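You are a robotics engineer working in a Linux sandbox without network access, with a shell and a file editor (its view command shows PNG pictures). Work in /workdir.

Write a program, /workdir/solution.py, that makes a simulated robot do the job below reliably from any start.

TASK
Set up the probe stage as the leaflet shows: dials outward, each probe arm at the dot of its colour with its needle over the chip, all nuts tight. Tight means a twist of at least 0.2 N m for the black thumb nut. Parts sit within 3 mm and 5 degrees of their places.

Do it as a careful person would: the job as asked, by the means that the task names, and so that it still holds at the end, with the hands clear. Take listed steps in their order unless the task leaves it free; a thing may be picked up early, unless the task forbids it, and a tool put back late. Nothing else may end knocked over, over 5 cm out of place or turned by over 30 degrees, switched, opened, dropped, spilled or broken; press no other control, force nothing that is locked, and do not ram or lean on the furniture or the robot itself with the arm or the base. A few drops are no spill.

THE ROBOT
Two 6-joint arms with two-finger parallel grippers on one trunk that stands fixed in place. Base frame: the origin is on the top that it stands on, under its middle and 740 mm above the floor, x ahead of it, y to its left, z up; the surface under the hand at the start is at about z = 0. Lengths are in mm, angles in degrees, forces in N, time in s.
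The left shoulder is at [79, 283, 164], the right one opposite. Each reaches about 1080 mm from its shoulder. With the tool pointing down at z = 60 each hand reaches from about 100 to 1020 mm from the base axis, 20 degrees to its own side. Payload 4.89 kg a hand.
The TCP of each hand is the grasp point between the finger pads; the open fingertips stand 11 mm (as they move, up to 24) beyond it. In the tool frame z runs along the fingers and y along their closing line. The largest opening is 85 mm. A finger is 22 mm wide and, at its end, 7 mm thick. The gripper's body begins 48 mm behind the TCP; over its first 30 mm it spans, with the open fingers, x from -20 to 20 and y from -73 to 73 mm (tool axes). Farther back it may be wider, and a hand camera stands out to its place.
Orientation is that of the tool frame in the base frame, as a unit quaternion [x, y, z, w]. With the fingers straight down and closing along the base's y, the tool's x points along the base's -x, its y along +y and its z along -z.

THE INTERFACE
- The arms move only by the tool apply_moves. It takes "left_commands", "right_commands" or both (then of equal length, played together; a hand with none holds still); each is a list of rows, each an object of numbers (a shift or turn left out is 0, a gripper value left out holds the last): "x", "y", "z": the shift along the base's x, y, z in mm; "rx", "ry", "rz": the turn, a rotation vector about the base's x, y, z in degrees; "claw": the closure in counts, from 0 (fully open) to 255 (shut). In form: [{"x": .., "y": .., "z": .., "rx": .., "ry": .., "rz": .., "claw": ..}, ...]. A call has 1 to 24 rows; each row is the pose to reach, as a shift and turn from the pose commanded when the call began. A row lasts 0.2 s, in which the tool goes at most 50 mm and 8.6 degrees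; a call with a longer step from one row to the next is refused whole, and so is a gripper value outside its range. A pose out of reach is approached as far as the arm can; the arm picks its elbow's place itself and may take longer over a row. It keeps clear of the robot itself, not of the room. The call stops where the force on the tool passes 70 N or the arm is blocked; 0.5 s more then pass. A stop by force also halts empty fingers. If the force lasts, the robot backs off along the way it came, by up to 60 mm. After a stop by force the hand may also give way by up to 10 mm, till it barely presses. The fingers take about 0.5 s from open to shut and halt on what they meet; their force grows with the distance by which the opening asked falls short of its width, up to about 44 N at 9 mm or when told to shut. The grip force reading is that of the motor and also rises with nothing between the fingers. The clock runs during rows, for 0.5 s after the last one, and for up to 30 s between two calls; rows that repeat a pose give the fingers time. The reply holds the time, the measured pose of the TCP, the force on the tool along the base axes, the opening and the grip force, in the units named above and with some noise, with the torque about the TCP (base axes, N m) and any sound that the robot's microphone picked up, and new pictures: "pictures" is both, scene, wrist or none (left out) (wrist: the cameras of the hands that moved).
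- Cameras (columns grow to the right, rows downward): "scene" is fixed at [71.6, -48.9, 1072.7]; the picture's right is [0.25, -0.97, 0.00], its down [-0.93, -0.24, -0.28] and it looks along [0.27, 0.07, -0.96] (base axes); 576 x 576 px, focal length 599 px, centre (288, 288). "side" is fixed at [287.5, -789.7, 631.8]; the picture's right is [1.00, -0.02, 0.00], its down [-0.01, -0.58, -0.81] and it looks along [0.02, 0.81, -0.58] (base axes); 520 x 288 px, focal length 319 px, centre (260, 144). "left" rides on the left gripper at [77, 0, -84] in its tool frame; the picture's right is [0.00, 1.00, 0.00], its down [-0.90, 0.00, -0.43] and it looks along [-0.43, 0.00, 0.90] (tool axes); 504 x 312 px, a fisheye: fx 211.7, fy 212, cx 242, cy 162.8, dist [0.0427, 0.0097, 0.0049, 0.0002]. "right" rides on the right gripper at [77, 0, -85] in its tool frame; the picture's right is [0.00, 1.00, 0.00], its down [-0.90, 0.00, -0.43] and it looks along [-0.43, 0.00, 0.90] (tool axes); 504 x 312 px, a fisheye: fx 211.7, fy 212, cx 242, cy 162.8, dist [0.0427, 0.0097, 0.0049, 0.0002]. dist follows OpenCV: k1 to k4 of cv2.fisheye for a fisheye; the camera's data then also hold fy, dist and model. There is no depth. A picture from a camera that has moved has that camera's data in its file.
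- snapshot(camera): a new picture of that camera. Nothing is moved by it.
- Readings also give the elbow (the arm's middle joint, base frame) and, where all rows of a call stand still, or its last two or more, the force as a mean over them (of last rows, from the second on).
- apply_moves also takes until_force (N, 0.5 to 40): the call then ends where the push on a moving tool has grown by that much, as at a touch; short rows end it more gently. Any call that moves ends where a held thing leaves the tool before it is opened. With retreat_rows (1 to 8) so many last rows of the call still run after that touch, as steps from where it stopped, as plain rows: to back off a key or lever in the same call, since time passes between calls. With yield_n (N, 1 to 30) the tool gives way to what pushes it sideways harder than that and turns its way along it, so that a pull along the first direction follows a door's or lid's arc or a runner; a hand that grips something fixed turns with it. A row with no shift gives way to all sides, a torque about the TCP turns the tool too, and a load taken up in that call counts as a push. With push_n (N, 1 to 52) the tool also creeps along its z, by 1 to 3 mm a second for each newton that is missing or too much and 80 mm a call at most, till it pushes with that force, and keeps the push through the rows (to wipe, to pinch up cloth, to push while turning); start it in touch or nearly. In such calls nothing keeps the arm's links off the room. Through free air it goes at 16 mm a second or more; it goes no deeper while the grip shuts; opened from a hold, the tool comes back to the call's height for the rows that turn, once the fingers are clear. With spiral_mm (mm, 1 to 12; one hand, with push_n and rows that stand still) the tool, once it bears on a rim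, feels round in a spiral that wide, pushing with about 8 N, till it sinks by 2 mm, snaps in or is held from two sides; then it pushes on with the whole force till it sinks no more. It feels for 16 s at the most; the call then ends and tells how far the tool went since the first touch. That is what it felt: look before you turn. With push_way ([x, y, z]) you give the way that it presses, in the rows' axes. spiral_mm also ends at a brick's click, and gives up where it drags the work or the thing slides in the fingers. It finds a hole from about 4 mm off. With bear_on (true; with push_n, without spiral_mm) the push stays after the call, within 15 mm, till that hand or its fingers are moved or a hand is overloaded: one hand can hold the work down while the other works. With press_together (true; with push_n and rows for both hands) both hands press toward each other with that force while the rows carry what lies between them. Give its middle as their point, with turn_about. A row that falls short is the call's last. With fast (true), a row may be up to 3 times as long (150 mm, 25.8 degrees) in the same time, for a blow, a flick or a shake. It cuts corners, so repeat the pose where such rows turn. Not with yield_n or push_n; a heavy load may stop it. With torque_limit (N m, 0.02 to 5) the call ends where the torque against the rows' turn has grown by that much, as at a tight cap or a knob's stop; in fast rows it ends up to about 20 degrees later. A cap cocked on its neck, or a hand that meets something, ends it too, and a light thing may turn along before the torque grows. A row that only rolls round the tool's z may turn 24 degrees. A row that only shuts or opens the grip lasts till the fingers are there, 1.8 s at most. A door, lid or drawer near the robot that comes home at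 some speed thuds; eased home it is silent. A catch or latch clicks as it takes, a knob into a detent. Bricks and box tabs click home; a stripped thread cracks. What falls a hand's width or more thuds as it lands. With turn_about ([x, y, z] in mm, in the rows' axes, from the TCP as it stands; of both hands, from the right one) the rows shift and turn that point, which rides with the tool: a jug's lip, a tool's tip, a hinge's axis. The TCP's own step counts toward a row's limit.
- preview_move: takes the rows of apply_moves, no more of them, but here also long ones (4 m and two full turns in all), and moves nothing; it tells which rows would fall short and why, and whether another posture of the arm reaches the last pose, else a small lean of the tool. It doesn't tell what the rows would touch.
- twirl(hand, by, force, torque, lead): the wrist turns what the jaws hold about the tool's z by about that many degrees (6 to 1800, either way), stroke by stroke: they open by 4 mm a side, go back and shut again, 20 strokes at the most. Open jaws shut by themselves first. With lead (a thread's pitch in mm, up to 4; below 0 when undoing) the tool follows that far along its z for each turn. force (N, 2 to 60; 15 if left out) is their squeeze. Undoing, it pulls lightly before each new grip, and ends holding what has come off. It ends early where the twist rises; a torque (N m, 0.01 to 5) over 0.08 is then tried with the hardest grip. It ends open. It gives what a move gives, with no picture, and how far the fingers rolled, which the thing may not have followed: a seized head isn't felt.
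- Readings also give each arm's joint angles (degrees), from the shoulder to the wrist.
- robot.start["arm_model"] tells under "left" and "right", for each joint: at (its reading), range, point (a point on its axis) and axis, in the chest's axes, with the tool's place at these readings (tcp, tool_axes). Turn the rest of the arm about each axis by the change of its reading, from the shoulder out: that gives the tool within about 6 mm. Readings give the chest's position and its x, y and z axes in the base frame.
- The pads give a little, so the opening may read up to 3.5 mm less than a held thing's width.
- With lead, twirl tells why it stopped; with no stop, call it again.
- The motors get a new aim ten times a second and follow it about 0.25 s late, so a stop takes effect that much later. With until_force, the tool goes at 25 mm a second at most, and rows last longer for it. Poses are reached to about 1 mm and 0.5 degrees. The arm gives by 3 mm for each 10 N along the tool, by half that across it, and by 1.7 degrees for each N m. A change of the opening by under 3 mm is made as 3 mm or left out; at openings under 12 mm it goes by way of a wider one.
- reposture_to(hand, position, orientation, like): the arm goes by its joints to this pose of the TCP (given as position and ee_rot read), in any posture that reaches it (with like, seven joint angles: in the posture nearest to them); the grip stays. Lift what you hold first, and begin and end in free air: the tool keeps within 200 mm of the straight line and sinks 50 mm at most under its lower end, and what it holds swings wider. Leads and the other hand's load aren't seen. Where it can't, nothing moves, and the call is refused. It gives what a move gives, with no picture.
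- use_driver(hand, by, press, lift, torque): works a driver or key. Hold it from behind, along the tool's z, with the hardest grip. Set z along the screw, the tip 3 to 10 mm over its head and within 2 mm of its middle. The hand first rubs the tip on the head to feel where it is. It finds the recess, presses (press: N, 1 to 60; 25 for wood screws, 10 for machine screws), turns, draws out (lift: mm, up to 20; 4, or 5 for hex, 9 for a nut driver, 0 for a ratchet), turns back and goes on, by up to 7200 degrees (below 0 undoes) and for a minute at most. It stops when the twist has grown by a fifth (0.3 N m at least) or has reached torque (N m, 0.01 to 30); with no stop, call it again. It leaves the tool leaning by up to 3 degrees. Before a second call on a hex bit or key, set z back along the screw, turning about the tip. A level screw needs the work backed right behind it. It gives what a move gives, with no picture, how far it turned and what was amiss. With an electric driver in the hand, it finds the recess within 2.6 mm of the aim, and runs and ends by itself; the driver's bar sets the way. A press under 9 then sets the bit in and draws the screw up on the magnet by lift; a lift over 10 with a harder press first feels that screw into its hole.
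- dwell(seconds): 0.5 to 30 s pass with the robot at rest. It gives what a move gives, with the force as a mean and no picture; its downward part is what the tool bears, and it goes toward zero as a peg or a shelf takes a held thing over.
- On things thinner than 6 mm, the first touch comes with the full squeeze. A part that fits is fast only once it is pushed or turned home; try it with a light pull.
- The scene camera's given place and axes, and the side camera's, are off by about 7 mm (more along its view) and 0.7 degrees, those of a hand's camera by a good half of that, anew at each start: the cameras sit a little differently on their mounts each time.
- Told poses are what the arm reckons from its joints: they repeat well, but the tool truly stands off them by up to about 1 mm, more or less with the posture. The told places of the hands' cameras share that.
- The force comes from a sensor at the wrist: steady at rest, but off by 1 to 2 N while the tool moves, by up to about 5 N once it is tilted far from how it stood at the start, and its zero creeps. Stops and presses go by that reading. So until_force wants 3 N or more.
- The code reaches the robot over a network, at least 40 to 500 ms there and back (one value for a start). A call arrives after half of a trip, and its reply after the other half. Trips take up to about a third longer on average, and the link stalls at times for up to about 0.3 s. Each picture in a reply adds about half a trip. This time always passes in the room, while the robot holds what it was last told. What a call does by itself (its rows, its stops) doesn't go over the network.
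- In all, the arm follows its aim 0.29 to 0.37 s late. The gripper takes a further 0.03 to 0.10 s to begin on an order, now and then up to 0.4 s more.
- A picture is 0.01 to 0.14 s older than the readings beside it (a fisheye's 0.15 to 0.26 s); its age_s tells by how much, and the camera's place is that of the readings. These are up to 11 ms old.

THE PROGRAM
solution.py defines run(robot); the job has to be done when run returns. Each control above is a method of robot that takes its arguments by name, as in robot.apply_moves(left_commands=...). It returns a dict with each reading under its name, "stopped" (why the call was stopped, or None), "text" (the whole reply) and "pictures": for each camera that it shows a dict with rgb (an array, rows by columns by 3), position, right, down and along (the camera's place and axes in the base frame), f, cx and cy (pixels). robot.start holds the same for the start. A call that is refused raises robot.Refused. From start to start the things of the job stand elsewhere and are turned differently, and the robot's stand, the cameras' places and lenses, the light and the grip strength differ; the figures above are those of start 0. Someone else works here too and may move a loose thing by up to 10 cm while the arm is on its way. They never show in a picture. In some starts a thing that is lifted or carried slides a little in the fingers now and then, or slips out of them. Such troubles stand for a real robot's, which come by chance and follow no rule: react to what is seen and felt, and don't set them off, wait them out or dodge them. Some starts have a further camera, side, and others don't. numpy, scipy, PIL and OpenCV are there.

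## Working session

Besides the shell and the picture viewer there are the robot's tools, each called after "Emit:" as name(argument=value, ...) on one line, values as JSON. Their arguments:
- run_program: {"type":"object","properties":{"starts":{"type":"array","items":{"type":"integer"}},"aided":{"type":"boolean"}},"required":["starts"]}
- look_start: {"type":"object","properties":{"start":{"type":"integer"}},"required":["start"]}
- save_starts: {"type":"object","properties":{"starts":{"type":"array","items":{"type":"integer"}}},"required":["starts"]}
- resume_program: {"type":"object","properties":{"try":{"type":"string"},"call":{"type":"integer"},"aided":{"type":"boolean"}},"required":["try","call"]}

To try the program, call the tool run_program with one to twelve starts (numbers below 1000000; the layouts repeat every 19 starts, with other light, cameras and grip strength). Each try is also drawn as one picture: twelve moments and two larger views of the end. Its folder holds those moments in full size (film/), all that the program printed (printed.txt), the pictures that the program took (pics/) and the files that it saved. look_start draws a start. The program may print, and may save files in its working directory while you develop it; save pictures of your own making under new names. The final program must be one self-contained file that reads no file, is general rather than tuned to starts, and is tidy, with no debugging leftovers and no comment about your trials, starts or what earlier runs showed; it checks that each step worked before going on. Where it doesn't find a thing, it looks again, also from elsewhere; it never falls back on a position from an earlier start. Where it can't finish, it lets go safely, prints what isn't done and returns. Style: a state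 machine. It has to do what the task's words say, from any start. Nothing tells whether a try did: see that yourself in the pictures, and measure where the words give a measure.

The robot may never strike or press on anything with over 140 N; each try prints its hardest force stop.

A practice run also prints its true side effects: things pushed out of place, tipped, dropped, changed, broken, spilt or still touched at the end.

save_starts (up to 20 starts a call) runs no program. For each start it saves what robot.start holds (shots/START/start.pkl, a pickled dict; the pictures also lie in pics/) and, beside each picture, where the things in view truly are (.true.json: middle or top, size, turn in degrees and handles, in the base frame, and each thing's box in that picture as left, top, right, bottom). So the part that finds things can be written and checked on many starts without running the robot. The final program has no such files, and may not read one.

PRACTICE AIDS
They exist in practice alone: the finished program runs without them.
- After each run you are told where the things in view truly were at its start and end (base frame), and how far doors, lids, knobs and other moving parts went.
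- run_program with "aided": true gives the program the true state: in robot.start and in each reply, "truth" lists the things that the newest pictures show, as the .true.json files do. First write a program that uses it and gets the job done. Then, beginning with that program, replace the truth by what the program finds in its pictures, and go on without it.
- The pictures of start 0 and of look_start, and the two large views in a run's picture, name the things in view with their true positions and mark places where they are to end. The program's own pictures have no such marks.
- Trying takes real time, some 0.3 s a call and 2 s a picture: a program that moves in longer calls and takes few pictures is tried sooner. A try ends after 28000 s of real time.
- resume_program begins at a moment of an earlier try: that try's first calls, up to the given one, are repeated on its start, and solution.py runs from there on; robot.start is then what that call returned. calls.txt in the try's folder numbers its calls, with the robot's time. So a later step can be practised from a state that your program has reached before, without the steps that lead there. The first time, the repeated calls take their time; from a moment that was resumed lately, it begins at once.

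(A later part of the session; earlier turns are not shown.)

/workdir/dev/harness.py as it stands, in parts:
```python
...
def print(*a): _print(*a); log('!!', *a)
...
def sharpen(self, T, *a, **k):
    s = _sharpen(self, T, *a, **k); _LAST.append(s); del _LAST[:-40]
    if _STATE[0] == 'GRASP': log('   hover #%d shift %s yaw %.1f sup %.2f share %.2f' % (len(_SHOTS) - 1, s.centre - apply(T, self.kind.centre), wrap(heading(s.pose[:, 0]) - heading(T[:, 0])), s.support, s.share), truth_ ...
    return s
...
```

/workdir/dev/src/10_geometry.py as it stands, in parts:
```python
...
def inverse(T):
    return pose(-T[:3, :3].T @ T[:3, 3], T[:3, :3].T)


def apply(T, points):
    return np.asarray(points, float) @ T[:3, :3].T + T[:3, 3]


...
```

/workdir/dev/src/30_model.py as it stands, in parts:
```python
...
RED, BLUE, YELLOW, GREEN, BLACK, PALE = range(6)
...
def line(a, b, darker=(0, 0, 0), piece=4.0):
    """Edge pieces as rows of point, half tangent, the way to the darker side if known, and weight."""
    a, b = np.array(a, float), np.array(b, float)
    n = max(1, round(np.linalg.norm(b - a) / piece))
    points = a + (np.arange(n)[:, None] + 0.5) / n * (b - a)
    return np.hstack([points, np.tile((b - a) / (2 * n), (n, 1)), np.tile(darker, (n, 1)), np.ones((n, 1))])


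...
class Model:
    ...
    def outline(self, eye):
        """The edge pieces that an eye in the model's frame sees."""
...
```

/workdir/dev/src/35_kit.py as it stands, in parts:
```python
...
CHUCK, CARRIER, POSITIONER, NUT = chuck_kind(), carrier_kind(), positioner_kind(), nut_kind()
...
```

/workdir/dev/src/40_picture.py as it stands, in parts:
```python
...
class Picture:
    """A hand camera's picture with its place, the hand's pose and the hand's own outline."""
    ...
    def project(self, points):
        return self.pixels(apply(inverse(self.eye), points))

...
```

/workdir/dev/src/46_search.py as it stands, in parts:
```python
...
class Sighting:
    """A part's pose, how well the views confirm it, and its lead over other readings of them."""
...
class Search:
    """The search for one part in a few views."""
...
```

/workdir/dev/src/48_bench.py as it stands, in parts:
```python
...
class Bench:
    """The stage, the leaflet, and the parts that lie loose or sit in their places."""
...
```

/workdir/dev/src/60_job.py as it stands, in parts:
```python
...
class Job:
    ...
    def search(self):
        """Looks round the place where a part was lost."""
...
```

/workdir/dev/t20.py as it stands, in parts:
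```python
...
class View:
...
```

```bash
cd /workdir; cat dev/src/50_motion.py
```

```text
# --------------------------------------------------------------------------------------
# Moving the arms
# --------------------------------------------------------------------------------------

class Setback(Exception):
    """A step that did not work out and that may be tried anew."""


class NoWay(Setback):
    """A pose that the hand cannot get to."""


def claw_for(opening):
    return int(round(np.clip(255 * (1 - opening / FULL_OPENING), 0, 255)))


def steps(A, B, length=45.0, degrees=8.0):
    """Poses along the straight way from A to B, without A."""
    d = difference(A, B)
    count = max(1, math.ceil(np.linalg.norm(d[:3]) / length), math.ceil(np.linalg.norm(d[3:]) / degrees))
    return [between(A, B, (i + 1) / count) for i in range(count)]


def backed(T, distance):
    """The tool pose drawn back along the fingers."""
    return T @ pose((0, 0, -distance))


def lean_and_yaw(T):
    """Splits an orientation into a yaw with the fingers down and a lean that follows it."""
    lean = unit(np.cross(-Z, T[:3, 2])) * angle(-Z, T[:3, 2])
    return lean, heading(turn_by(-lean) @ -T[:3, 0])


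def sphere_gap(a, b):
    """The smallest gap between two sets of spheres (x, y, z, radius)."""
    distances = np.linalg.norm(a[:, None, :3] - b[None, :, :3], axis=2)
    return float((distances - a[:, 3:] - b[:, 3]).min())


class Posture:
    """An arm's joint angles at a tool pose, and spheres that enclose it."""

    COUNTS = (2, 5, 4, 10, 4, 11, 4, 4, 4)
    SHOULDER, TRUNK, FOREARM = sum(COUNTS[:3]), sum(COUNTS[:4]), sum(COUNTS[:6])
    HAND = np.array([[0, 0, -112, 42], [0, 30, -66, 30], [0, -30, -66, 30], [0, 0, -25, 32], [0, 0, 8, 20],
                     [80, 0, -99, 35], [50, 0, -122, 22]], float)

    def __init__(self, T, joints, links):
        self.joints = joints
        self.links = np.vstack([np.column_stack([a + np.outer(np.arange(count) / (count - 1), b - a), [radius] * count])
                                for (a, b, radius), count in zip(links, self.COUNTS)])
        self.hand = np.column_stack([apply(T, self.HAND[:, :3]), self.HAND[:, 3]])
        self.spheres = np.vstack([self.links, self.hand])
        self.own_gap = sphere_gap(self.spheres[self.FOREARM:], self.links[:self.TRUNK])

    def gap(self, other):
        return sphere_gap(self.spheres, other.spheres)


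class Arm:
    """One arm with its gripper and camera."""

    LEAST_OWN_GAP, AMPLE_OWN_GAP = 32.0, 58.0
    LEAST_GAP, AMPLE_GAP = 14.0, 45.0
    MOST_BEND = 158.0
    PARK_FACINGS = (25, 55, 85, 115, 0)
    LEVELS = (95, 120, 150, 210, 280, 360, 440)
    HUBS = ((300, 0, 150), (290, -200, 125), (330, 200, 200), (300, -100, 280))

    def __init__(self, cell, hand):
        self.cell, self.hand = cell, hand
        start = cell.readings
        self.linkage = Linkage(hand, start["arm_model"][hand], np.array(start["chest position"], float))
        self.mount = np.zeros(6)
        parks = [self.park_pose(SIDE[hand] * facing) for facing in self.PARK_FACINGS]
        self.parks = [(T, self.posture(T)) for T in parks]

    @property
    def other(self):
        return self.cell.arms[OTHER[self.hand]]

    @property
    def pose(self):
        return pose(self.reading("position"), Rotation.from_quat(self.reading("ee_rot")).as_matrix())

    @property
    def opening(self):
        return float(self.reading("opening"))

    def reading(self, name):
        return self.cell.readings[f"{self.hand}_{name}"]

    def park_pose(self, facing):
        place = self.linkage.base * [1, 1, 0] + turn(Z, facing) @ [370, self.linkage.offsets[2], 370]
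        return tool_pose(place, facing)

    def posture(self, T):
        solved = self.linkage.solve(T)
        return solved and Posture(T, *solved)

    def fits(self, T, margin=3.0):
        """The posture at a tool pose if that is in reach, and the arm clear of itself and the room."""
        posture = self.posture(T)
        if (not posture or not self.linkage.within_range(posture.joints, margin)
                or posture.joints[2] > self.MOST_BEND or not 25 < posture.joints[4] < 155
                or posture.own_gap < self.LEAST_OWN_GAP - 3 + min(margin, 3)
                or sphere_gap(posture.hand, posture.links[Posture.TRUNK:Posture.FOREARM - 3]) < 0):
            return None
        moving = posture.links[Posture.SHOULDER:]
        return posture if (self.cell.room.distance(moving[:, :3]) - moving[:, 3]).min() > self.LEAST_GAP else None

    def cramp(self, poses, margin=3.0):
        """By how many mm the arm lacks ample room at these poses; infinite where it cannot take them."""
        postures = [self.fits(T, margin) for T in poses]
        if not all(postures):
            return np.inf
        gap = max(min(p.gap(parked) for p in postures) for _, parked in self.other.parks)
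        if gap < self.LEAST_GAP:
            return np.inf
        return max(self.AMPLE_OWN_GAP - min(p.own_gap for p in postures), 0) + max(self.AMPLE_GAP - gap, 0) / 2

    def sweeps(self, A, B):
        """Ways from A to B: straight, with the wrist going round the arm's base, and wide round it."""
        base, wrist = self.linkage.base * [1, 1, 0], self.linkage.hand
        (lean_a, yaw_a), (lean_b, yaw_b) = lean_and_yaw(A), lean_and_yaw(B)
        joints_a, joints_b = self.posture(A).joints, self.posture(B).joints
        swing = -SIDE[self.hand] * (joints_b[0] - joints_a[0])
        spin = wrap(yaw_b - yaw_a)
        spin += 360 * round((swing + SIDE[self.hand] * (joints_b[5] - joints_a[5]) - spin) / 360)
        for back, arc, bulge in ((0, 0, 0), (wrist, swing, 0), (wrist, swing, 70), (wrist, swing, 160)):
            a, b = (backed(T, back)[:3, 3] - base for T in (A, B))
            length = np.linalg.norm(B[:3, 3] - A[:3, 3]) * (1 + 0.6 * abs(arc) / 180) + 3 * bulge
            count = max(1, math.ceil(length / 42), math.ceil(math.hypot(spin, *(lean_b - lean_a)) / 7.8))
            way = []
            for share in np.arange(1, count + 1) / count:
                place, lean = (turn(Z, share * arc) @ (p + share * (turn(Z, -arc) @ q - p))
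                               for p, q in ((a, b), (lean_a, lean_b)))
                place += bulge * math.sin(np.pi * share) * unit(place * [1, 1, 0])
                way.append(backed(pose(base + place, turn_by(lean) @ turn(Z, yaw_a + share * spin) @ FINGERS_DOWN), -back))
            yield way

    def is_free(self, way, start, other, gaps, points, solids, clearance):
        """Tells whether the arm can follow these poses with these gaps, and the hand's points clear of the solids."""
        last = self.posture(start)
        for T in way:
            posture = self.fits(T, margin=0.5)
            if (not posture or np.abs(posture.joints - last.joints).max() > 45
                    or posture.own_gap < gaps[0] or posture.gap(other) < gaps[1]
                    or not solids.clears(apply(T, points), clearance)):
                return False
            last = posture
        return True

    def direct_routes(self, start, goal, other, load):
        """Ways up, across and down to the goal, the roomy and low ones first."""
        ends = self.posture(start), self.posture(goal)
        points = TRAVEL_POINTS if load is None else np.vstack([TRAVEL_POINTS, load])
        lowest = max(start[2, 3], goal[2, 3])
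        levels = [None, lowest] + [level for level in self.LEVELS if level > lowest + 10]
        ample = (min(self.AMPLE_OWN_GAP, *(end.own_gap - 2 for end in ends)),
                 min(self.AMPLE_GAP, *(end.gap(other) - 2 for end in ends)))
        for gaps, level in itertools.product((ample, (0, min(self.LEAST_GAP, ample[1]))), levels):
            A, B = (T if level is None else shifted(T, (level - T[2, 3]) * Z) for T in (start, goal))
            rise = steps(start, A, 35) if A[2, 3] > start[2, 3] + 0.5 else []
            sink = steps(B, goal, 35) if B[2, 3] > goal[2, 3] + 0.5 else []
            if self.posture(A) and self.posture(B) and all(self.is_free(way, T, other, gaps, BODY_POINTS, self.cell.furniture, 2)
                   for way, T in ((rise, start), (sink, B))):
                for way in self.sweeps(A, B):
                    if self.is_free(way, A, other, gaps, points, self.cell.skyline, 6):
                        yield rise + way + sink
                        break

    def routes(self, goal, other, load=None):
        """The direct ways to the goal, and then those by way of a place in front of the robot."""
        start = self.pose
        yield from self.direct_routes(start, goal, other, load)
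        roll = np.clip((self.posture(start).joints[5] + self.posture(goal).joints[5]) / 2, -120, 120)
        for x, y, z in self.HUBS:
            place = np.array([x, SIDE[self.hand] * y, z], float)
            facing = -SIDE[self.hand] * self.posture(tool_pose(place)).joints[0]
            hub = tool_pose(place, facing + SIDE[self.hand] * roll)
            if self.fits(hub) and self.posture(hub).gap(other) > self.AMPLE_GAP:
                first = next(self.direct_routes(start, hub, other, load), None)
                second = first and next(self.direct_routes(hub, goal, other, load), None)
                if second:
                    yield first + second

    def rows(self, way, opening=None):
        start, rows, last = self.pose, [], np.zeros(3)
        for T in way:
            vector = turn_vector(T[:3, :3] @ start[:3, :3].T)
            last = min(vector, vector - 360 * unit(vector), key=lambda v: np.linalg.norm(v - last))
            rows.append(dict(zip(("x", "y", "z", "rx", "ry", "rz"), np.r_[T[:3, 3] - start[:3, 3], last].tolist())))
            if opening is not None:
                rows[-1]["claw"] = claw_for(opening)
        return {f"{self.hand}_commands": rows}

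    def allows(self, way):
        """Asks the robot whether it would follow these poses."""
        picked = sorted(set(np.linspace(0, len(way) - 1, 24).round().astype(int)))
        try:
            return "fall short" not in self.cell.robot.preview_move(**self.rows([way[i] for i in picked]))["text"]
        except self.cell.robot.Refused:
            return False

    def follow(self, way, opening=None, **options):
        """Runs through the poses; returns why the arm was stopped, or None."""
        while way:
            way = [T for A, B in zip([self.pose] + way, way) for T in steps(A, B, 48.0, 8.3)]
            count = 24 if len(way) > 48 or len(way) <= 24 else (len(way) + 1) // 2
            stopped = self.cell.call("apply_moves", **self.rows(way[:count], opening), **options)
            if stopped:
                return stopped
            if np.linalg.norm(self.pose[:3, 3] - way[:count][-1][:3, 3]) > 12:
                return "the hand fell short of its aim"
            way = way[count:]
        return None

    def move(self, way, opening=None, **options):
        """Like follow, for moves that nothing should stop."""
        stopped = self.follow(way, opening, **options)
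        if stopped:
            raise Setback(stopped)

    def set_opening(self, opening):
        return self.cell.call("apply_moves", **{f"{self.hand}_commands": [{"claw": claw_for(opening)}]})

    def travel(self, goal, load=None, opening=None, then=(), beside=()):
        """Goes to a pose through free air; the other arm makes room for it and for the poses to come."""
        ask = functools.partial(self.clear_way, goal, load, then, beside)
        way = ask() or (self.withdraw(load) and ask())
        if not way:
            raise NoWay(f"no free way for the {self.hand} hand")
        self.move(way + way[-1:], opening)

    def clear_way(self, goal, load, then, beside):
        other, postures = self.other, [self.posture(T) for T in (goal, *then, *beside)]
        if not all(postures):
            return None
        here = other.pose
        places = [(min(p.gap(there) for p in postures), np.linalg.norm(T - here), T, there)
                  for T, there in [(here, other.posture(here))] + other.parks]
        places.sort(key=lambda place: (-min(place[0], self.AMPLE_GAP), place[1]))
        for gap, _, place, there in places[:4]:
            routes = self.routes(goal, there, load)
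            first = next(routes, None) if gap > self.LEAST_GAP - 2 else None
            if first is None or (np.linalg.norm(place - other.pose) > 5 and not other.go_aside(place)):
                continue
            return next((way for way in itertools.islice(itertools.chain([first], routes), 4)
                         if self.allows(way + list(then))), None)
        return None

    def go_aside(self, place, load=None):
        routes = self.routes(place, self.other.posture(self.other.pose), load)
        way = next((way for way in itertools.islice(routes, 4) if self.allows(way)), None)
        if way:
            self.move(way)
        return bool(way)

    def withdraw(self, load=None):
        """Goes to the nearest parking place that it can get to."""
        places = sorted((T for T, _ in self.parks), key=lambda T: np.linalg.norm(T - self.pose))
        return any(self.go_aside(place, load) for place in places[:3])

    def blinds(self, posture):
        """The spheres of both arms that may stand before this arm's camera."""
        return np.vstack([posture.links[:Posture.FOREARM], self.other.posture(self.other.pose).spheres])

    def picture(self):
        data = self.cell.robot.snapshot(camera=self.hand)["pictures"][self.hand]
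        return Picture(data, self.pose, self.opening, self.mount, self.blinds(self.posture(self.pose)))

    def viewpoints(self, target, distance, tilts):
        """Tool poses from which the camera sees the target, with what each costs."""
        here = self.pose
        joints = self.posture(here).joints
        patch = target + np.vstack([circle(np.zeros(3), 20, 4), np.zeros(3)])
        for tilt, yaw in itertools.product(tilts, range(0, 360, 30)):
            sight = turn(Z, yaw) @ turn(Y, -tilt) @ -Z
            T = tool_pose((0, 0, 0), yaw, tilt - 20)
            T = shifted(T, target - distance * sight - apply(T, LENS))
            cramp = self.cramp([T], margin=10.0)
            if cramp > 15 or not self.cell.skyline.clears(apply(T, TRAVEL_POINTS), 8):
                continue
            posture, eye = self.posture(T), apply(T, LENS)
            rays, reach = unit(patch - eye), np.linalg.norm(patch - eye, axis=1) - 12
            own = np.minimum(sphere_depths(posture.links[:Posture.FOREARM], eye, rays), MAST.depths(eye, rays))
            if own[-1] < reach[-1]:
                continue
            blocked = np.mean(sphere_depths(self.blinds(posture), eye, rays) < reach) + 3 * np.mean(own < reach)
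            yield (np.linalg.norm(T[:3, 3] - here[:3, 3]) + 3 * np.abs(posture.joints - joints).max()
                   + 8 * abs(tilt - tilts[0]) + 400 * blocked + 20 * cramp), T


BODY_POINTS = (linkage(50.0) + CAMERA_CASE).surface(25.0)
TRAVEL_POINTS = (pads(FULL_OPENING) + pads(0.0) + linkage(FULL_OPENING) + CAMERA_CASE).surface(25.0)


class Cell:
    """The robot with its two arms, at the bench."""

    def __init__(self, robot):
        self.robot, self.readings, self.bench = robot, robot.start, Bench()
        self.update_room()
        self.arms = {hand: Arm(self, hand) for hand in HANDS}
        self.active = self.arms["left"]

    def update_room(self):
        self.furniture, self.room, self.skyline = self.bench.furniture, self.bench.blanket(38), self.bench.blanket(47)

    def call(self, name, **arguments):
        reply = getattr(self.robot, name)(**arguments)
        self.readings = {**self.readings, **reply}
        return reply["stopped"]

    def view(self, arm):
        self.active = arm
        return View(arm.picture(), self.bench.stage)

    def look_at(self, target, distance, tilts, earlier=(), across=None):
        """A new view of a place, from another side than the earlier ones and at best across an axis; or None."""
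        options = []
        for arm in self.arms.values():
            for cost, T in arm.viewpoints(target, distance, tilts):
                sight = unit(apply(T, LENS) - target)
                apart = min((angle(sight, view.eye - target) for view in earlier), default=90)
                cost += 500 * (arm is not self.active) + 25 * max(45 - apart, 0)
                if across is not None:
                    cost += 1200 * abs(sight @ across)
                if apart > 14:
                    options.append((cost, arm, T))
        for _, arm, T in sorted(options, key=lambda option: option[0])[:5]:
            try:
                arm.travel(T, opening=FULL_OPENING)
            except NoWay:
                continue
            return self.view(arm)
        return None
```

```bash
cd /workdir; cat dev/src/55_planning.py dev/harness.py dev/stop_early.py dev/show.sh dev/ed.py
```

```text
# --------------------------------------------------------------------------------------
# Planning the grips. A part that lies wrongly is tipped over about the closing line,
# set down and gripped anew, as often as it takes
# --------------------------------------------------------------------------------------

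HOVER = 45.0


class Grip:
    """A way to hold a part: the tool's pose in the part's frame and the width between the pads."""

    def __init__(self, T, width, cost):
        self.pose, self.width, self.cost = T, width, cost


def flank_grips(half, is_round):
    """Tool poses in the frame of a gripping zone, with their costs; the pads have to cover enough of it."""
    width, least, ample = 2 * half[1], *((4.0, 8.0) if is_round else (45.0, min(21 * half[2], 280.0)))
    zone = np.insert((2 * spread(500, 2) - 1) * [half[0], half[2]], 1, 0, axis=1)
    size = 2 * half[2] * (1 if is_round else 2 * half[0])
    for pitch, offset in itertools.product(range(0, 360, 15), (0, -5, 5) if is_round else (0, -11, 11)):
        R = turn(Y, pitch) @ FINGERS_DOWN
        local = (zone - offset * X) @ R
        covers = []
        for depth in np.arange(local[:, 2].min() + 3.5, local[:, 2].max() + 8, 1.5 if half[2] < 10 else 3.0):
            covers.append(size * np.mean((np.abs(local[:, 0]) < 9.5) & (np.abs(local[:, 2] - depth + 19) < 18)))
            if covers[-1] >= least:
                cost = 25 * max(1 - covers[-1] / ample, 0) + abs(offset)
                for flip in (np.eye(3), turn(Z, 180)):
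                    yield pose(offset * X + (depth - fingertip(width)) * R[:, 2], R @ flip), cost
            if covers[-1] >= ample or (len(covers) > 1 and least <= covers[-1] <= covers[-2]):
                break


@functools.lru_cache(maxsize=None)
def all_grips(kind):
    """The grips for a kind of part, their poses, and the corners of their pads in the part's frame."""
    shapes = {half: list(flank_grips(half, kind.is_round)) for half in {half for _, half in kind.flanks}}
    grips = [Grip(zone @ T, 2 * half[1], cost) for zone, half in kind.flanks for T, cost in shapes[half]]
    tips = [[(x, y * (g.width / 2 + 7.5), fingertip(g.width)) for x in (-11, 11) for y in (-1, 1)] for g in grips]
    poses = np.array([g.pose for g in grips])
    return grips, poses, np.array(tips) @ poses[:, :3, :3].transpose(0, 2, 1) + poses[:, None, :3, 3]


class Planner:
    """Plans how a part gets into one of its seats; with no seats, how it gets out of the way."""

    STEEPEST, STEEPEST_AT_SEAT, MOST_ROLL = 62.0, 17.0, 40.0
    SLACKS, PATIENCE = (14.0, 8.0), 5000
    PLACES = [(150, y) for y in (0, 80, -80, 160, -160, 240, -240)] + [(70, 230), (70, -230), (130, 320), (130, -320)]

    def __init__(self, cell, part, seats, banned):
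        self.cell, self.kind, self.seats, self.banned = cell, part.kind, seats, banned
        self.obstacles = cell.bench.obstacles(without=part)
        self.others = sum((other.solids for other in cell.bench.loose if other is not part), Solids())
        self.ground = cell.bench.ground(without=part)
        self.body = self.kind.pieces[0][0].surface(8.0)
        self.cramps, self.finishes, self.rests = {}, {}, {}
        self.dead_ends, self.patience = collections.Counter(), self.PATIENCE

    def slack(self, T, grip):
        """How much wider than the part the fingers can open with it at this pose; None if the hand has no room."""
        self.patience -= 1
        tool, with_part = T @ grip.pose, self.obstacles + self.kind.solids.at(T)
        above = [shifted(at, height * Z) for at in (tool, backed(tool, HOVER)) for height in (35, 70)]
        if not (self.obstacles.clears(apply(tool, hand_points(grip.width)[0]), 1.2)
                and all(self.cell.furniture.clears(apply(at, BODY_POINTS), 4) for at in above)):
            return None
        for slack in self.SLACKS:
            pad_points, body_points = hand_points(grip.width + slack)
            if all(self.obstacles.clears(apply(at, pad_points), 1.2) and with_part.clears(apply(at, body_points), 4)
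                   for at in (backed(tool, distance) for distance in (0, 14, 30, HOVER))):
                return slack
        return None

    def cramp(self, arm, tool):
        if any(arm is who and np.linalg.norm(difference(tool, T)) < 14 for who, T in self.banned):
            return np.inf
        key = arm.hand, *np.rint(tool[:3, :3] * 30).ravel(), *np.rint(tool[:3, 3] / 12)
        if key not in self.cramps:
            self.patience -= 1
            self.cramps[key] = arm.cramp([tool, backed(tool, HOVER), shifted(tool, 60 * Z)])
        return self.cramps[key]

    @staticmethod
    def lean(poses, up, most_roll):
        """For tool poses in the part's frame: how far they lean when this axis is up; infinite if they roll too far."""
        lean = np.degrees(np.arccos(np.clip((-poses[..., :3, 2] * up).sum(axis=-1), -1, 1)))
        return np.where(np.abs((poses[..., :3, 1] * up).sum(axis=-1)) < math.sin(math.radians(most_roll)), lean, np.inf)

    @staticmethod
    def least_moves(up):
        """How many moves it takes at least to seat a part that rests with this axis up."""
        return 1 if up[2] > 0.5 else 2 if up[2] > -0.9 and abs(up[0]) > 0.5 else 3

    def is_last(self, moves):
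        return moves == 1 and bool(self.seats)

    def next_ups(self, poses, moves):
        """The part's axes that may point up after the first of so many moves, and the steepest lean for it."""
        if self.is_last(moves):
            return [Z], self.STEEPEST_AT_SEAT
        ups = [up for up in self.kind.ups if self.least_moves(up) < moves or not self.seats]
        if self.kind.is_round:
            across = unit(np.cross(poses[..., :3, 1], Z))
            ups = [way for up in ups for way in ([up] if up[2] else [across, -across])]
        return ups, self.STEEPEST

    def above_ground(self, T, tips):
        corners = apply(T, tips)
        return (corners[..., 2] > self.ground.under(corners) + 1.2).all(axis=1)

    def next_leans(self, poses, tips, moves):
        """For each grip the least lean with which it can put the part down next; infinite if there is none."""
        (ups, steepest), leans = self.next_ups(poses, moves), []
        for up in ups:
            up = np.broadcast_to(up, (len(poses), 3))
            clear = (self.above_ground(self.seats[0], tips) if self.is_last(moves)
                     else np.einsum("nij,nj->ni", tips, up).min(axis=1) > (up @ self.body.T).min(axis=1) + 1.2)
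            lean = self.lean(poses, up, 8)
            leans.append(np.where(clear & (lean < steepest), lean, np.inf))
        return np.min(leans, axis=0)

    def grips(self, T, moves):
        """The arms, grips and slacks that can take the part at this pose, the best first."""
        grips, poses, tips = all_grips(self.kind)
        leans = self.lean(poses, T[2, :3], self.MOST_ROLL)
        usable = np.flatnonzero(leans < self.STEEPEST)
        usable = usable[self.above_ground(T, tips[usable])]
        queue, slacks = [], {}
        for i, next_lean in zip(usable, self.next_leans(poses[usable], tips[usable], moves)):
            cost = grips[i].cost + 0.8 * math.hypot(leans[i], next_lean) + 20 * abs(poses[i, :3, 1] @ T[2, :3])
            for arm in self.cell.arms.values() if next_lean < np.inf else ():
                way = T[:3, 3] - arm.linkage.base
                reach = 0.02 * (np.linalg.norm(way) + angle(T[:3, :3] @ -poses[i, :3, 0], way))
                queue.append((cost + reach + 2 * (arm is not self.cell.active), 0, i, arm.hand))
        heapq.heapify(queue)
        while queue and queue[0][0] < np.inf and self.patience > 0:
            cost, checks, i, hand = heapq.heappop(queue)
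            arm, grip = self.cell.arms[hand], grips[i]
            if checks == 0:
                heapq.heappush(queue, (cost + self.cramp(arm, T @ grip.pose), 1, i, hand))
            elif checks == 1:
                slacks[i] = slacks[i] if i in slacks else self.slack(T, grip)
                if slacks[i] is not None:
                    heapq.heappush(queue, (cost + self.SLACKS[0] - slacks[i], 2, i, hand))
            else:
                yield arm, grip, slacks[i]

    def resting_poses(self, up):
        """Free places on the board for the part, with this axis up."""
        key = tuple(up.round(2))
        if key not in self.rests:
            self.rests[key] = []
            for place, yaw in itertools.product(self.PLACES, range(0, 360, 30)):
                R = turn(Z, yaw) @ resting_turn(up)
                shift = np.r_[place - (R @ self.kind.centre)[:2], BOARD_TOP - (self.body @ R[2]).min()]
                T = self.cell.bench.stage @ pose(shift, R)
                feet = apply(T, self.kind.feet)
                if np.all(self.ground.under(feet) == BOARD_TOP) and self.others.clears(feet, 28):
                    self.rests[key].append(T)
        return self.rests[key]

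    def targets(self, arm, grip, T, moves):
        """The poses, with their slacks, where the part can go from T so that it is seated in so many moves."""
        def effort(target):
            spin = heading(target[:3, :3] @ grip.pose[:3, 1]) - heading(T[:3, :3] @ grip.pose[:3, 1])
            return np.linalg.norm(target[:3, 3] - T[:3, 3]) + 1.5 * abs(wrap(spin))

        ups, steepest = self.next_ups(grip.pose, moves)
        ups = sorted((up for up in ups if self.lean(grip.pose, up, 10) < steepest + 8), key=self.least_moves)
        for up in ups:
            cramped, rest = 0, (round(abs(up[0]) + abs(up[1]) if self.kind.is_round else up[0] + 2 * up[1]), up[2], moves)
            for target in sorted(self.seats if self.is_last(moves) else self.resting_poses(up), key=effort):
                key = target.round(1).tobytes(), moves
                if cramped > 12 or self.dead_ends[rest] > 8 or self.patience <= 0:
                    break
                if not self.finishes.get(key, True) or self.cramp(arm, target @ grip.pose) > (40 if moves == 1 else 12):
                    continue
                slack = self.slack(target, grip)
                cramped += slack is None
                if slack is not None and key not in self.finishes:
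                    self.finishes[key] = moves == 1 or self.plan(target, moves - 1, 12) is not None
                    self.dead_ends[rest] += -np.inf if self.finishes[key] else 1
                if slack is not None and self.finishes[key]:
                    yield target, slack

    def plan(self, T, moves, most_grips=None):
        """The arm, grip and slack with which the first of so many moves begins, or None."""
        for arm, grip, slack in itertools.islice(self.grips(T, moves), most_grips):
            if next(self.targets(arm, grip, T, moves), None):
                return arm, grip, slack
        return None

    def shortest_plan(self, T):
        """The fewest moves that will do and how they begin, or None."""
        for moves in range(1, 5 if self.seats else 2):
            self.patience = self.PATIENCE
            plan = self.plan(T, moves)
            if plan:
                return moves, *plan
        return None

    def destinations(self, arm, grip, T, least_moves):
        """For a part in the hand: whether a target is a seat, the target and its slack, the best first."""
        for moves in range(least_moves, 5 if self.seats else 2):
            self.patience = self.PATIENCE
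            for target, slack in itertools.islice(self.targets(arm, grip, T, moves), 6):
                yield self.is_last(moves), target, slack

# ---- development harness ----
import pickle, time, traceback, zlib
np.set_printoptions(precision=1, suppress=True, linewidth=200)
_LOG = open('log.txt', 'w'); _SHOTS = []; _J = [None]; _T0 = time.time(); _STATE = ['']
def log(*a):
    c = _J[0].cell.readings['clock'] if _J[0] else 0
    _print('%6.1f' % c, *a, file=_LOG, flush=True)
_print = print
def fmt(T): return '%s yaw %.1f tilt %.1f' % (T[:3, 3], heading(T[:, 0]), angle(T[:3, 2], Z))
_call = Cell.call
def call(self, name, **kw):
    stopped = _call(self, name, **kw); r = self.readings
    h = kw.get('hand') or ('left' if 'left_commands' in kw else 'right')
    opts = {k: v for k, v in kw.items() if 'commands' not in k and k != 'hand'}
    rows = kw.get(h + '_commands', [])
    extra = [t[:200] for t in r['text'].split('\n') if not t.startswith(('left_', 'right_', 'chest', 'clock', 'stopped', 'truth')) and 'joints allow' not in t and t]
    if opts or stopped or extra or len(rows) == 1 or VERBOSE:
        log('    ', name[:5], h[0], len(rows), opts, np.array(r[h + '_position']), 'F', np.array(r[h + '_force']), 'o', r[h + '_opening'], (stopped or '')[:110], extra or '')
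    return stopped
VERBOSE = False
Cell.call = call
def picture(self):
    o = self.cell.robot.snapshot(camera=self.hand); data = o['pictures'][self.hand]; sp = self.blinds(self.posture(self.pose)); j = _J[0]
    d = dict(data); d['rgb'] = cv2.imencode('.png', np.asarray(data['rgb'], np.uint8))[1]
    _SHOTS.append(dict(tag=_STATE[0], hand=self.hand, data=d, tool=self.pose, opening=self.opening, spheres=sp, truth=o.get('truth'), mount=self.mount,
                       clock=self.cell.readings['clock'], stage=j.bench.stage, loose=[(p.kind.name, p.pose) for p in j.bench.loose],
                       fitted=[(p.kind.name, p.pose) for p in j.bench.fitted], part=j.part and (j.part.kind.name, j.part.pose),
                       hold=j.hold and (j.hold.kind.name, j.hold.grip.pose, j.hold.planned.pose, j.hold.grip.width), seat=j.seat and (j.seat.kind.name, j.seat.pose)))
    p = Picture(data, self.pose, self.opening, self.mount, sp); p.index = len(_SHOTS) - 1
    return p
Arm.picture = picture
_MID = {CHUCK: (0, 0, 8), CARRIER: (0, 0, 7.5), POSITIONER: (6.5, 0, 17), NUT: (0, 0, 7), **{k: (-27, 0, 4.5) for k in PROBE_ARMS.values()}}
def truth_of(kind, T):
    tr = [t for t in (_SHOTS[-1]['truth'] or []) if kind.name in t['name']]
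    if not tr: return ''
    m = apply(T, _MID[kind]); t = min(tr, key=lambda t: np.linalg.norm(m - t['centre']))
    return '| err %s yaw %.0f/%.0f tilt %.0f/%.0f' % (m - t['centre'], heading(T[:, 0]), t['yaw'], angle(T[:3, 2], Z), t['tilt'])
_advance = Job.advance
def advance(self, state):
    _J[0] = self; _STATE[0] = state.name; t = time.process_time()
    log(state.name, self.seat.name if self.seat else self.part.kind.name if self.part else '', '#%d' % len(_SHOTS)) if state is not State.CHOOSE else None
    nxt = _advance(self, state)
    if state in (State.SURVEY, State.SEARCH):
        log('   missing', {k.name: self.bench.missing(k) for k in Bench.STOCK if self.bench.missing(k)})
        if state is State.SURVEY: log('   ', ' '.join('%s(%.0f,%.0f,t%.0f)' % (p.kind.name[:3], *p.centre[:2], angle(p.pose[:3, 2], Z)) for p in self.bench.loose))
    if time.process_time() - t > 8: log('   cpu %.0f' % (time.process_time() - t))
    if nxt is State.RECOVER: log('!! SETBACK')
    if STOP(self, state): return State.FINISH
    return nxt
def STOP(job, state): return False
Job.advance = advance
def print(*a): _print(*a); log('!!', *a)
_look = Job.look_closely
def look_closely(self, part, views):
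    f = _look(self, part, views)
    log('   seen in', [v.picture.index for v in views], *(('%s sup %.2f share %.2f lead %.0f' % (fmt(f.pose), f.support, f.share, f.lead), truth_of(f.kind, f.pose)) if f else ('nothing',)))
    return f
Job.look_closely = look_closely
_plan = Job.make_plan
def make_plan(self):
    r = _plan(self)
    if r:
        moves, arm, g, sl = r; T = self.part.pose @ g.pose
        log('   plan', moves, arm.hand, 'lean %.0f/%.0f yaw %.0f tip %s cost %.0f slack %.0f' % (angle(T[:3, 2], -Z), angle(g.pose[:3, 2], -Z), lean_and_yaw(T)[1], apply(g.pose, (0, 0, fingertip(g.width))), g.cost, sl))
    return r
Job.make_plan = make_plan
_sharpen = Search.sharpen
def sharpen(self, T, *a, **k):
    s = _sharpen(self, T, *a, **k); _LAST.append(s); del _LAST[:-40]
    if _STATE[0] == 'GRASP': log('   hover #%d shift %s yaw %.1f sup %.2f share %.2f' % (len(_SHOTS) - 1, s.centre - apply(T, self.kind.centre), wrap(heading(s.pose[:, 0]) - heading(T[:, 0])), s.support, s.share), truth_of(self.kind, s.pose))
    return s
_LAST = []
Search.sharpen = sharpen
_measure = Hold.measure
def measure(self, bench):
    del _LAST[:]
    v = _measure(self, bench); tool = self.arm.pose
    s = min(_LAST, key=lambda s: np.abs(s.pose - self.pose).max())
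    a, b = inverse(self.planned.pose), inverse(self.grip.pose)
    log('   in hand #%d fit %d shift %s turn %s sup %.2f' % (len(_SHOTS) - 1, _LAST.index(s), apply(b, self.kind.centre) - apply(a, self.kind.centre), turn_vector(b[:3, :3] @ a[:3, :3].T), s.support), truth_of(self.kind, self.pose))
    return v
Hold.measure = measure
_seen = Job.stage_as_seen
def stage_as_seen(self, views):
    T = _seen(self, views); log('   stage', 'NOT SEEN' if T is self.bench.stage else difference(self.bench.stage, T)); return T
Job.stage_as_seen = stage_as_seen
_lower = Hold.lower
def lower(self, *a):
    _lower(self, *a); log('   lowered to', fmt(self.pose), 'height %.1f' % (self.pose - _J[0].target)[2, 3] if _J[0].target is not None else '')
Hold.lower = lower
_misfit = Seat.misfit
def misfit(self, *a):
    r = _misfit(self, *a); log('   misfit', np.array(r)); return r
Seat.misfit = misfit
_allows = Arm.allows
def allows(self, way):
    r = _allows(self, way)
    if not r: log('   preview refused', self.hand, self.pose[:3, 3], way[-1][:3, 3])
    return r
Arm.allows = allows
_run = run
def run(robot):
    try: _run(robot)
    except Exception: log(traceback.format_exc()); _print(traceback.format_exc()[-600:])
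    pickle.dump(_SHOTS, open('shots.pkl', 'wb')); _print('sim %.0f s, real %.0f s, %d pictures' % (_J[0].cell.readings['clock'], time.time() - _T0, len(_SHOTS)))
def STOP(job, state): return (job.cell.readings['clock'] > 2400 or sum(job.setbacks.values()) >= 6) and state in (State.CHOOSE, State.RECOVER)
#!/bin/sh
sed -e "s/stopped in row \([0-9]*\) ([a-z]* hand): the force on the tool changed by as much as was asked.*/TOUCH \1/" -e "s/'until_force'/uf/" $1/log.txt | tr -s ' ' | cut -c1-${2:-190}
def sub(f,a,b,n=1):
    f='/workdir/dev/src/'+f if '/' not in f else f
    s=open(f).read(); assert a in s,(f,a); open(f,'w').write(s.replace(a,b,n))
def cut(f,a,b,new):
    f='/workdir/dev/src/'+f if '/' not in f else f
    s=open(f).read(); i=s.index(a); j=s.index(b,i) if b else len(s); open(f,'w').write(s[:i]+new+s[j:])
```

```bash
cd /workdir; dev/show.sh runs/010_start2 170 | head -150
```

```text
 0.0 LOCATE #0
 5.8 CALIBRATE #1
 43.6 SURVEY #9
 91.1 preview refused left [430.1 285.8 369.7] [452. 454.8 370. ]
 91.1 preview refused left [430.1 285.8 369.7] [452. 454.8 370. ]
 91.1 preview refused left [430.1 285.8 369.7] [452. 454.8 370. ]
 91.1 preview refused left [430.1 285.8 369.7] [452. 454.8 370. ]
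 91.1 preview refused left [430.1 285.8 369.7] [382. 646.1 370. ]
 91.1 preview refused left [430.1 285.8 369.7] [382. 646.1 370. ]
 91.1 preview refused left [430.1 285.8 369.7] [382. 646.1 370. ]
 91.1 preview refused left [430.1 285.8 369.7] [382. 646.1 370. ]
 91.1 preview refused left [430.1 285.8 369.7] [225.7 776.8 370. ]
 91.1 preview refused left [430.1 285.8 369.7] [225.7 776.8 370. ]
 91.1 preview refused left [430.1 285.8 369.7] [225.7 776.8 370. ]
 91.1 preview refused left [430.1 285.8 369.7] [225.7 776.8 370. ]
 127.1 missing {}
 127.1 red(317,-177,t180) blu(197,229,t0) gre(222,215,t90) chu(468,255,t0) yel(217,-182,t0) pos(24,100,t0) pos(10,-115,t0) pos(299,-401,t14) pos(320,185,t0) chi(381,-311,
 127.1 cpu 14
 127.1 INSPECT chuck #24
 144.8 seen in [24, 25] [467.5 254.3 8.5] yaw -102.7 tilt 1.5 sup 0.68 share 0.94 lead 129 | err [0.6 1.1 0.5] yaw -103/-93 tilt 1/0
 144.8 GRASP chuck #26
 144.8 plan 1 left lean 1/0 yaw -28 tip [0. 0. 6.5] cost 0 slack 14
 153.6 hover #26 shift [-1.3 -1.1 -0.1] yaw 0.0 sup 0.60 share 0.86 | err [-0.7 0. 0.4] yaw -103/-93 tilt 1/0
 158.3 apply l 10 {uf: 6} [467.1 252.4 35.1] F [-0.6 -0.4 0.2] o 67.2 
 160.2 apply l 1 {} [467.4 252.4 35.5] F [-1.2 -0.1 3.9] o 54.1 
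 161.8 CARRY chuck #27
 161.8 in hand #27 fit 0 shift [ 0.6 -0.2 0.5] turn [0.1 0.1 0. ] sup 0.49 | err [-0.3 0.1 0.6] yaw -103/-93 tilt 1/0
 166.3 INSERT the chuck #28
 166.3 in hand #28 fit 0 shift [ 1.2 -0.2 0.4] turn [-0.2 -1.1 -0. ] sup 0.42 | err [-0.9 -0.5 0.3] yaw -90/-80 tilt 1/1
 166.3 stage [-0.7 -0.3 -0.2 -0. 0. -0.2]
 171.8 apply l 14 {uf: 7} [273.1 -9.6 53.6] F [-0.3 -0.5 -1.9] o 54.1 TOUCH 14
 171.8 lowered to [271.5 -9.3 26.6] yaw -90.4 tilt 0.3 height 0.6
 173.1 apply l 1 {} [273.1 -9.6 53.5] F [-0.1 -0.1 -0.1] o 67.2 
 175.0 CHECK the chuck #30
 180.4 seen in [29, 30] [271.8 -9.9 26.3] yaw 146.7 tilt 0.0 sup 0.56 share 0.96 lead 42 | err [-1.2 0.1 0.3] yaw 147/-80 tilt 0/0
 180.4 stage [-0.6 -0.7 -0.2 0. 0. -0.2]
 180.4 misfit [0.4 0.5 0. ]
 180.4 INSPECT chip carrier #31
 190.8 seen in [31, 32] [ 378.8 -313.2 7.8] yaw 81.0 tilt 0.0 sup 0.57 share 0.91 lead 265 | err [-1.2 -0.2 -0.7] yaw 81/81 tilt 0/0
 190.8 GRASP chip carrier #33
 190.8 plan 1 right lean 0/0 yaw 21 tip [0. 0. 6.5] cost 7 slack 14
 198.8 hover #33 shift [1.3 1.4 0. ] yaw 0.5 sup 0.72 share 0.90 | err [ 0.1 1.2 -0.7] yaw 81/81 tilt 0/0
 203.5 apply r 10 {uf: 6} [ 380.1 -312. 36.9] F [0.1 0.2 0. ] o 49.9 
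 205.4 apply r 1 {} [ 380.1 -312.1 37. ] F [0.1 0.1 0.2] o 35.5 
 207.1 CARRY chip carrier #34
 207.1 in hand #34 fit 0 shift [-0.6 0.9 0. ] turn [ 0.1 -2.2 0.7] sup 0.67 | err [ 0.1 1. -0.7] yaw 81/81 tilt 2/0
 216.2 INSERT the chip carrier #35
 216.2 in hand #35 fit 2 shift [ 1.1 -0.8 0.2] turn [ 0. -3.8 0.8] sup 0.78 | err [-0. 1. -0.9] yaw -90/-90 tilt 2/2
 216.2 stage [ 1.1 0.6 -0.2 -0. -0. 0.2]
 220.9 apply r 11 {uf: 7} [271.8 -10.5 67.9] F [0.2 0.4 0.5] o 35.5 TOUCH 10
 220.9 lowered to [273.4 -8.6 38.4] yaw -89.8 tilt 0.4 height 0.4
 222.2 apply r 1 {} [271.8 -10.5 67.8] F [0.1 0.3 0.2] o 49.9 
 224.1 CHECK the chip carrier #37
 233.2 seen in [36, 37, 38] nothing
 233.2 !! check: the chip carrier does not sit as it should
 233.2 !! SETBACK
 233.2 RECOVER the chip carrier #39
 233.2 SEARCH the chip carrier #39
 245.9 missing {'chip carrier': 1}
 245.9 SURVEY #42
 317.3 missing {'chip carrier': 1}
 317.3 red(316,-177,t0) blu(197,229,t0) gre(222,215,t90) yel(217,-183,t0) pos(9,-115,t0) pos(24,101,t0) pos(299,-401,t14) pos(320,185,t0) thu(252,306,t0) thu(71,177,t0) t
 317.3 cpu 15
 317.3 SURVEY #59
 470.3 preview refused left [ 25.4 810.9 370.3] [430. 285.9 370. ]
 470.3 preview refused left [ 25.4 810.9 370.3] [430. 285.9 370.3]
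 470.3 preview refused left [ 25.4 810.9 370.3] [430. 285.9 370. ]
 470.3 preview refused left [ 25.4 810.9 370.3] [430. 285.9 370. ]
 487.1 preview refused left [429.8 285.9 369.8] [382. 646.1 370. ]
 487.1 preview refused left [429.8 285.9 369.8] [382. 646.1 370. ]
 487.1 preview refused left [429.8 285.9 369.8] [382. 646.1 370. ]
 487.1 preview refused left [429.8 285.9 369.8] [382. 646.1 370. ]
 502.0 missing {'chip carrier': 1}
 502.0 red(316,-177,t0) blu(197,228,t0) gre(221,214,t90) yel(217,-182,t3) pos(9,-115,t0) pos(298,-401,t14) pos(318,184,t0) pos(22,99,t0) thu(289,-284,t0) thu(200,-287,t0)
 502.0 cpu 27
 502.0 SURVEY #84
 579.0 preview refused left [382.3 646.9 369.8] [-100. -442.4 158.1]
 579.0 preview refused left [382.3 646.9 369.8] [-100. -442.4 158.1]
 581.1 apply l 1 {} [382.3 645.7 369.8] F [ 0. -0.7 -0.4] o 85.1 
 589.9 apply l 18 {} [ -27.5 -362.3 210. ] F [ 0.2 -0.7 -0.2] o 85.1 ['left hand out of reach, approached as far as the arm can: row 13 (row 13: the arm would meet the ot
 589.9 !! survey: the hand fell short of its aim
 589.9 missing {'chip carrier': 1}
 589.9 red(316,-177,t0) blu(197,228,t0) gre(221,214,t90) yel(217,-182,t3) pos(9,-115,t0) pos(298,-401,t14) pos(318,184,t0) pos(22,99,t0) thu(289,-284,t0) thu(200,-287,t0)
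 589.9 !! SETBACK
 589.9 RECOVER #96
 589.9 SURVEY #96
 746.7 missing {'green probe arm': 1, 'chip carrier': 1}
 746.7 red(316,-177,t0) blu(196,227,t0) yel(216,-183,t5) pos(8,-116,t0) pos(299,-401,t14) pos(319,184,t0) pos(22,99,t0) thu(289,-284,t0) thu(200,-287,t0) thu(251,305,t0) 
 746.7 cpu 30
 746.7 INSPECT positioner #122
 766.7 seen in [122, 123] [318.5 183.6 8. ] yaw -120.7 tilt 0.0 sup 0.43 share 0.79 lead 133 | err [-0.8 -0. -0. ] yaw -121/-120 tilt 0/0
 766.7 GRASP positioner #124
 766.7 plan 1 left lean 0/0 yaw -121 tip [ 0. 0. 18.5] cost 0 slack 14
 771.8 hover #124 shift [-0. -0.1 0.1] yaw 0.1 sup 0.62 share 0.88 | err [-0.8 -0.1 0.1] yaw -121/-120 tilt 0/0
 776.4 apply l 10 {uf: 6} [318.7 183.1 50.1] F [-1.1 -0.9 0.3] o 41.9 
 778.4 apply l 1 {} [318.8 183.1 50.1] F [-1.2 -0.7 0.3] o 28.0 
 780.0 CARRY positioner #125
 780.0 in hand #125 fit 0 shift [0.4 0.2 0.1] turn [ 0.1 -0.1 0.2] sup 0.56 | err [-0.4 -0.1 -0.1] yaw -120/-120 tilt 1/1
 784.1 INSERT the positioner at the green dot #126
 784.1 in hand #126 fit 0 shift [ 0.8 0.2 -0.4] turn [ 0.2 -0.1 0.3] sup 0.68 | err [-0. 0.2 0.4] yaw -122/-122 tilt 0/0
 784.1 stage [-0.3 -0.9 -0.3 0. 0. -0.1]
 789.5 apply l 13 {uf: 7} [228.7 -80.5 93.3] F [-0.9 -1.2 -0.6] o 28.0 
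 791.7 apply l 12 {uf: 7} [228.7 -80.2 73.2] F [-0.8 -1. -1.1] o 28.0 TOUCH 7
 791.7 lowered to [229.2 -79.7 31.5] yaw -122.5 tilt 0.2 height 5.5
 793.8 in hand #127 fit 0 shift [ 1.2 0. -0.6] turn [0.1 0.1 0.4] sup 0.68 | err [0.5 0.1 0.3] yaw -123/-122 tilt 0/0
 793.8 stage [-0.3 -0.8 -0.3 0. 0. -0.1]
 798.7 apply l 13 {uf: 7} [228.1 -80.5 110.4] F [-0.4 -0.3 0.8] o 28.0 TOUCH 11
 798.7 lowered to [228.7 -79.5 68.9] yaw -122.1 tilt 0.2 height 42.9
 800.2 in hand #128 fit 0 shift [ 1.1 0.4 -0.8] turn [0.2 0.1 0.5] sup 0.69 | err [-0.3 0.5 0.8] yaw -122/-122 tilt 0/0
 800.2 stage [-0.2 -1.1 -0.3 0. 0. -0.1]
 805.1 apply l 13 {uf: 7} [228. -80.1 110.3] F [-0.2 0.2 0.7] o 28.0 TOUCH 11
 805.1 lowered to [229.2 -79.6 69. ] yaw -122.2 tilt 0.3 height 43.0
 806.6 !! insert: the positioner at the green dot does not go into its place
 806.6 !! SETBACK
 806.6 RECOVER the positioner at the green dot #129
 812.8 apply l 16 {uf: 4} [422.2 -90.6 50. ] F [-0.6 -1. 1.1] o 28.0 TOUCH 11
 812.8 lowered to [423. -89.7 8.7] yaw -120.1 tilt 0.3 height -17.3
 814.1 apply l 1 {} [422.2 -90.6 49.9] F [-0.8 -1.1 0.5] o 42.4 
 816.0 INSPECT chip carrier #129
 827.9 seen in [129, 130, 131] nothing
 827.9 !! inspect: the chip carrier is no longer there
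 827.9 !! SETBACK
 827.9 RECOVER chip carrier #132
 827.9 SEARCH chip carrier #132
 839.3 missing {'chip carrier': 1}
 839.3 INSPECT positioner #135
 848.0 seen in [135, 136] [422.1 -90.8 6.8] yaw -120.0 tilt 0.0 sup 0.40 share 0.87 lead 110 | err [-1.2 -0.4 -1.2] yaw -120/-120 tilt 0/0
 848.0 GRASP positioner #137
 848.0 plan 1 right lean 0/0 yaw 60 tip [ 0. 0. 18.5] cost 0 slack 14
 856.2 hover #137 shift [1.4 2.2 0.1] yaw 0.5 sup 0.72 share 0.96 | err [ 0.2 1.8 -1.1] yaw -120/-120 tilt 0/0
 860.8 apply r 10 {uf: 6} [423. -88.3 48.5] F [ 0.3 -0.4 0.3] o 42.4 
 862.1 apply r 1 {} [423. -88.3 48.7] F [ 0.2 -0.5 1.1] o 28.0 
 863.8 CARRY positioner #138
 863.8 in hand #138 fit 0 shift [-0.3 0.1 -0.1] turn [-0. -0.5 -0.2] sup 0.66 | err [ 1.1 0.8 -1. ] yaw -119/-119 tilt 0/0
 867.3 INSERT the positioner at the green dot #139
 867.3 in hand #139 fit 0 shift [ 0.4 0.5 -0.1] turn [ 0.1 -1.1 0.3] sup 0.60 | err [ 0.3 0.7 -1. ] yaw -123/-122 tilt 1/0
 867.3 stage [ 0.2 0.5 0.1 0. -0. 0.2]
 872.8 apply r 13 {uf: 7} [230.3 -77.9 93.4] F [ 0.3 -0.4 -0.3] o 28.0 
 876.1 apply r 12 {uf: 7} [230.6 -78.2 67.2] F [-0.8 1.2 5.5] o 28.0 
 876.1 lowered to [229.7 -78.6 25.3] yaw -121.8 tilt 0.1 height -0.7
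 877.8 apply r 1 {} [230.6 -78.2 67.1] F [ 0.3 -0.6 0.3] o 42.4 
 879.6 CHECK the positioner at the green dot #141
 886.2 seen in [140, 141] [229.9 -78.7 25.6] yaw -121.0 tilt 0.0 sup 0.64 share 0.68 lead 85 | err [ 0.5 0.7 -0.4] yaw -121/-121 tilt 0/0
 886.2 stage [0.4 0.7 0.1 0. 0. 0.2]
 886.2 misfit [ 0.2 -0.4 0.9]
 886.2 SURVEY #142
 936.9 preview refused right [157.4 93.2 262.3] [-35.8 220.5 199.1]
 936.9 preview refused right [157.4 93.2 262.3] [-35.8 220.5 199.1]
 936.9 preview refused right [157.4 93.2 262.3] [-35.8 220.5 199.1]
 936.9 preview refused right [157.4 93.2 262.3] [-35.8 220.5 199.1]
```

```bash
cd /workdir; cat > dev/shots.py <<'EOF'
# helpers to re-load harness shots: exec after the solution's source
import pickle, glob
np.set_printoptions(precision=2, suppress=True, linewidth=200)
KINDS = {k.name: k for k in Bench.STOCK}
def load(run): return pickle.load(open('/workdir/runs/%s/shots.pkl' % run, 'rb'))
def pic(s):
    d = dict(s['data']); d['rgb'] = cv2.imdecode(d['rgb'], 1)
    return Picture(d, s['tool'], s['opening'], s['mount'], s['spheres'])
def view(s): return View(pic(s), s['stage'])
def bench_of(s):
    b = Bench(); b.stage = s['stage']; b.board = s.get('board', s['stage'])
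    b.loose = [Sighting(KINDS[n], T) for n, T in s['loose']]; b.fitted = [Sighting(KINDS[n], T) for n, T in s['fitted']]
    return b
def crop(p, point, r=45, zoom=4, draw=()):
    img = cv2.resize(np.clip(p.image, 0, 255).astype(np.uint8), None, fx=zoom, fy=zoom, interpolation=cv2.INTER_CUBIC)
    for model, T, col in draw:
        pts, tan = model.outline(apply(inverse(T), p.eye[:3, 3]))[:2]
        for a, b in zip(p.project(apply(T, pts - 0.6 * tan)), p.project(apply(T, pts + 0.6 * tan))):
            cv2.line(img, tuple(((a + .5) * zoom).astype(int).tolist()), tuple(((b + .5) * zoom).astype(int).tolist()), col, 1)
    c = (p.project(np.array([point], float))[0] * zoom).astype(int); R = r * zoom
    img = cv2.copyMakeBorder(img, R, R, R, R, cv2.BORDER_CONSTANT); c = np.clip(c, 0, np.array(img.shape[1::-1]) - 2 * R)
    return img[c[1]:c[1] + 2 * R, c[0]:c[0] + 2 * R]
def sheet(imgs, cols=3, name='/tmp/v.png'):
    imgs = list(imgs); imgs += [np.zeros_like(imgs[0])] * (-len(imgs) % cols)
    cv2.imwrite(name, np.vstack([np.hstack(imgs[i:i + cols]) for i in range(0, len(imgs), cols)])[..., ::-1])
EOF
cat > dev/x.sh <<'EOF'
#!/bin/sh
# usage: x.sh < script ; runs the script after the sources and shots helpers
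cd /workdir; cat dev/src/*.py dev/shots.py - > /tmp/x_$$.py; timeout ${1:-500} python3 /tmp/x_$$.py; rm /tmp/x_$$.py
EOF
chmod +x dev/x.sh; dev/x.sh <<'EOF'
S=load('010_start2'); ims=[]
for i in (36,37,38):
    s=S[i]; v=view(s); b=bench_of(s); part=[p for p in b.loose if p.kind is CARRIER][0]
    f=b.search(CARRIER,[v],part).sharpen(part.pose,Search.SNUG); print(i,s['hand'],f.support,f.share)
    ims.append(crop(v.picture,part.centre,40,4))
    p=v.picture; keep=p.image; p.image=np.dstack([(v.layers[...,PALE].astype(np.float32)+1)*127,(v.layers[...,BLACK].astype(np.float32)+1)*127,(v.layers[...,YELLOW].astype(np.float32)+1)*127]); ims.append(crop(p,part.centre,40,4)); p.image=keep
sheet(ims[0::2]+ims[1::2],3)
EOF
python3 -c "
import json;print([(t['name'],t.get('centre'),t.get('size')) for t in json.load(open('/workdir/start0/pics/000_scene.true.json'))][:6])" 2>&1 | cut -c1-900; ls shots | head -3
```

```text
36 right 0.9439225737259531 0.14776714218460402
37 right 0.9408663307929269 0.0019373416843674399
38 right 0.8727851872341426 -0.16723799776783874
Traceback (most recent call last):
  File "<string>", line 2, in <module>
    import json;print([(t['name'],t.get('centre'),t.get('size')) for t in json.load(open('/workdir/start0/pics/000_scene.true.json'))][:6])
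                                                                                    ~~~~^^^^^^^^^^^^^^^^^^^^^^^^^^^^^^^^^^^^^^^^^^^^
FileNotFoundError: [Errno 2] No such file or directory: '/workdir/start0/pics/000_scene.true.json'
0
1
10
```

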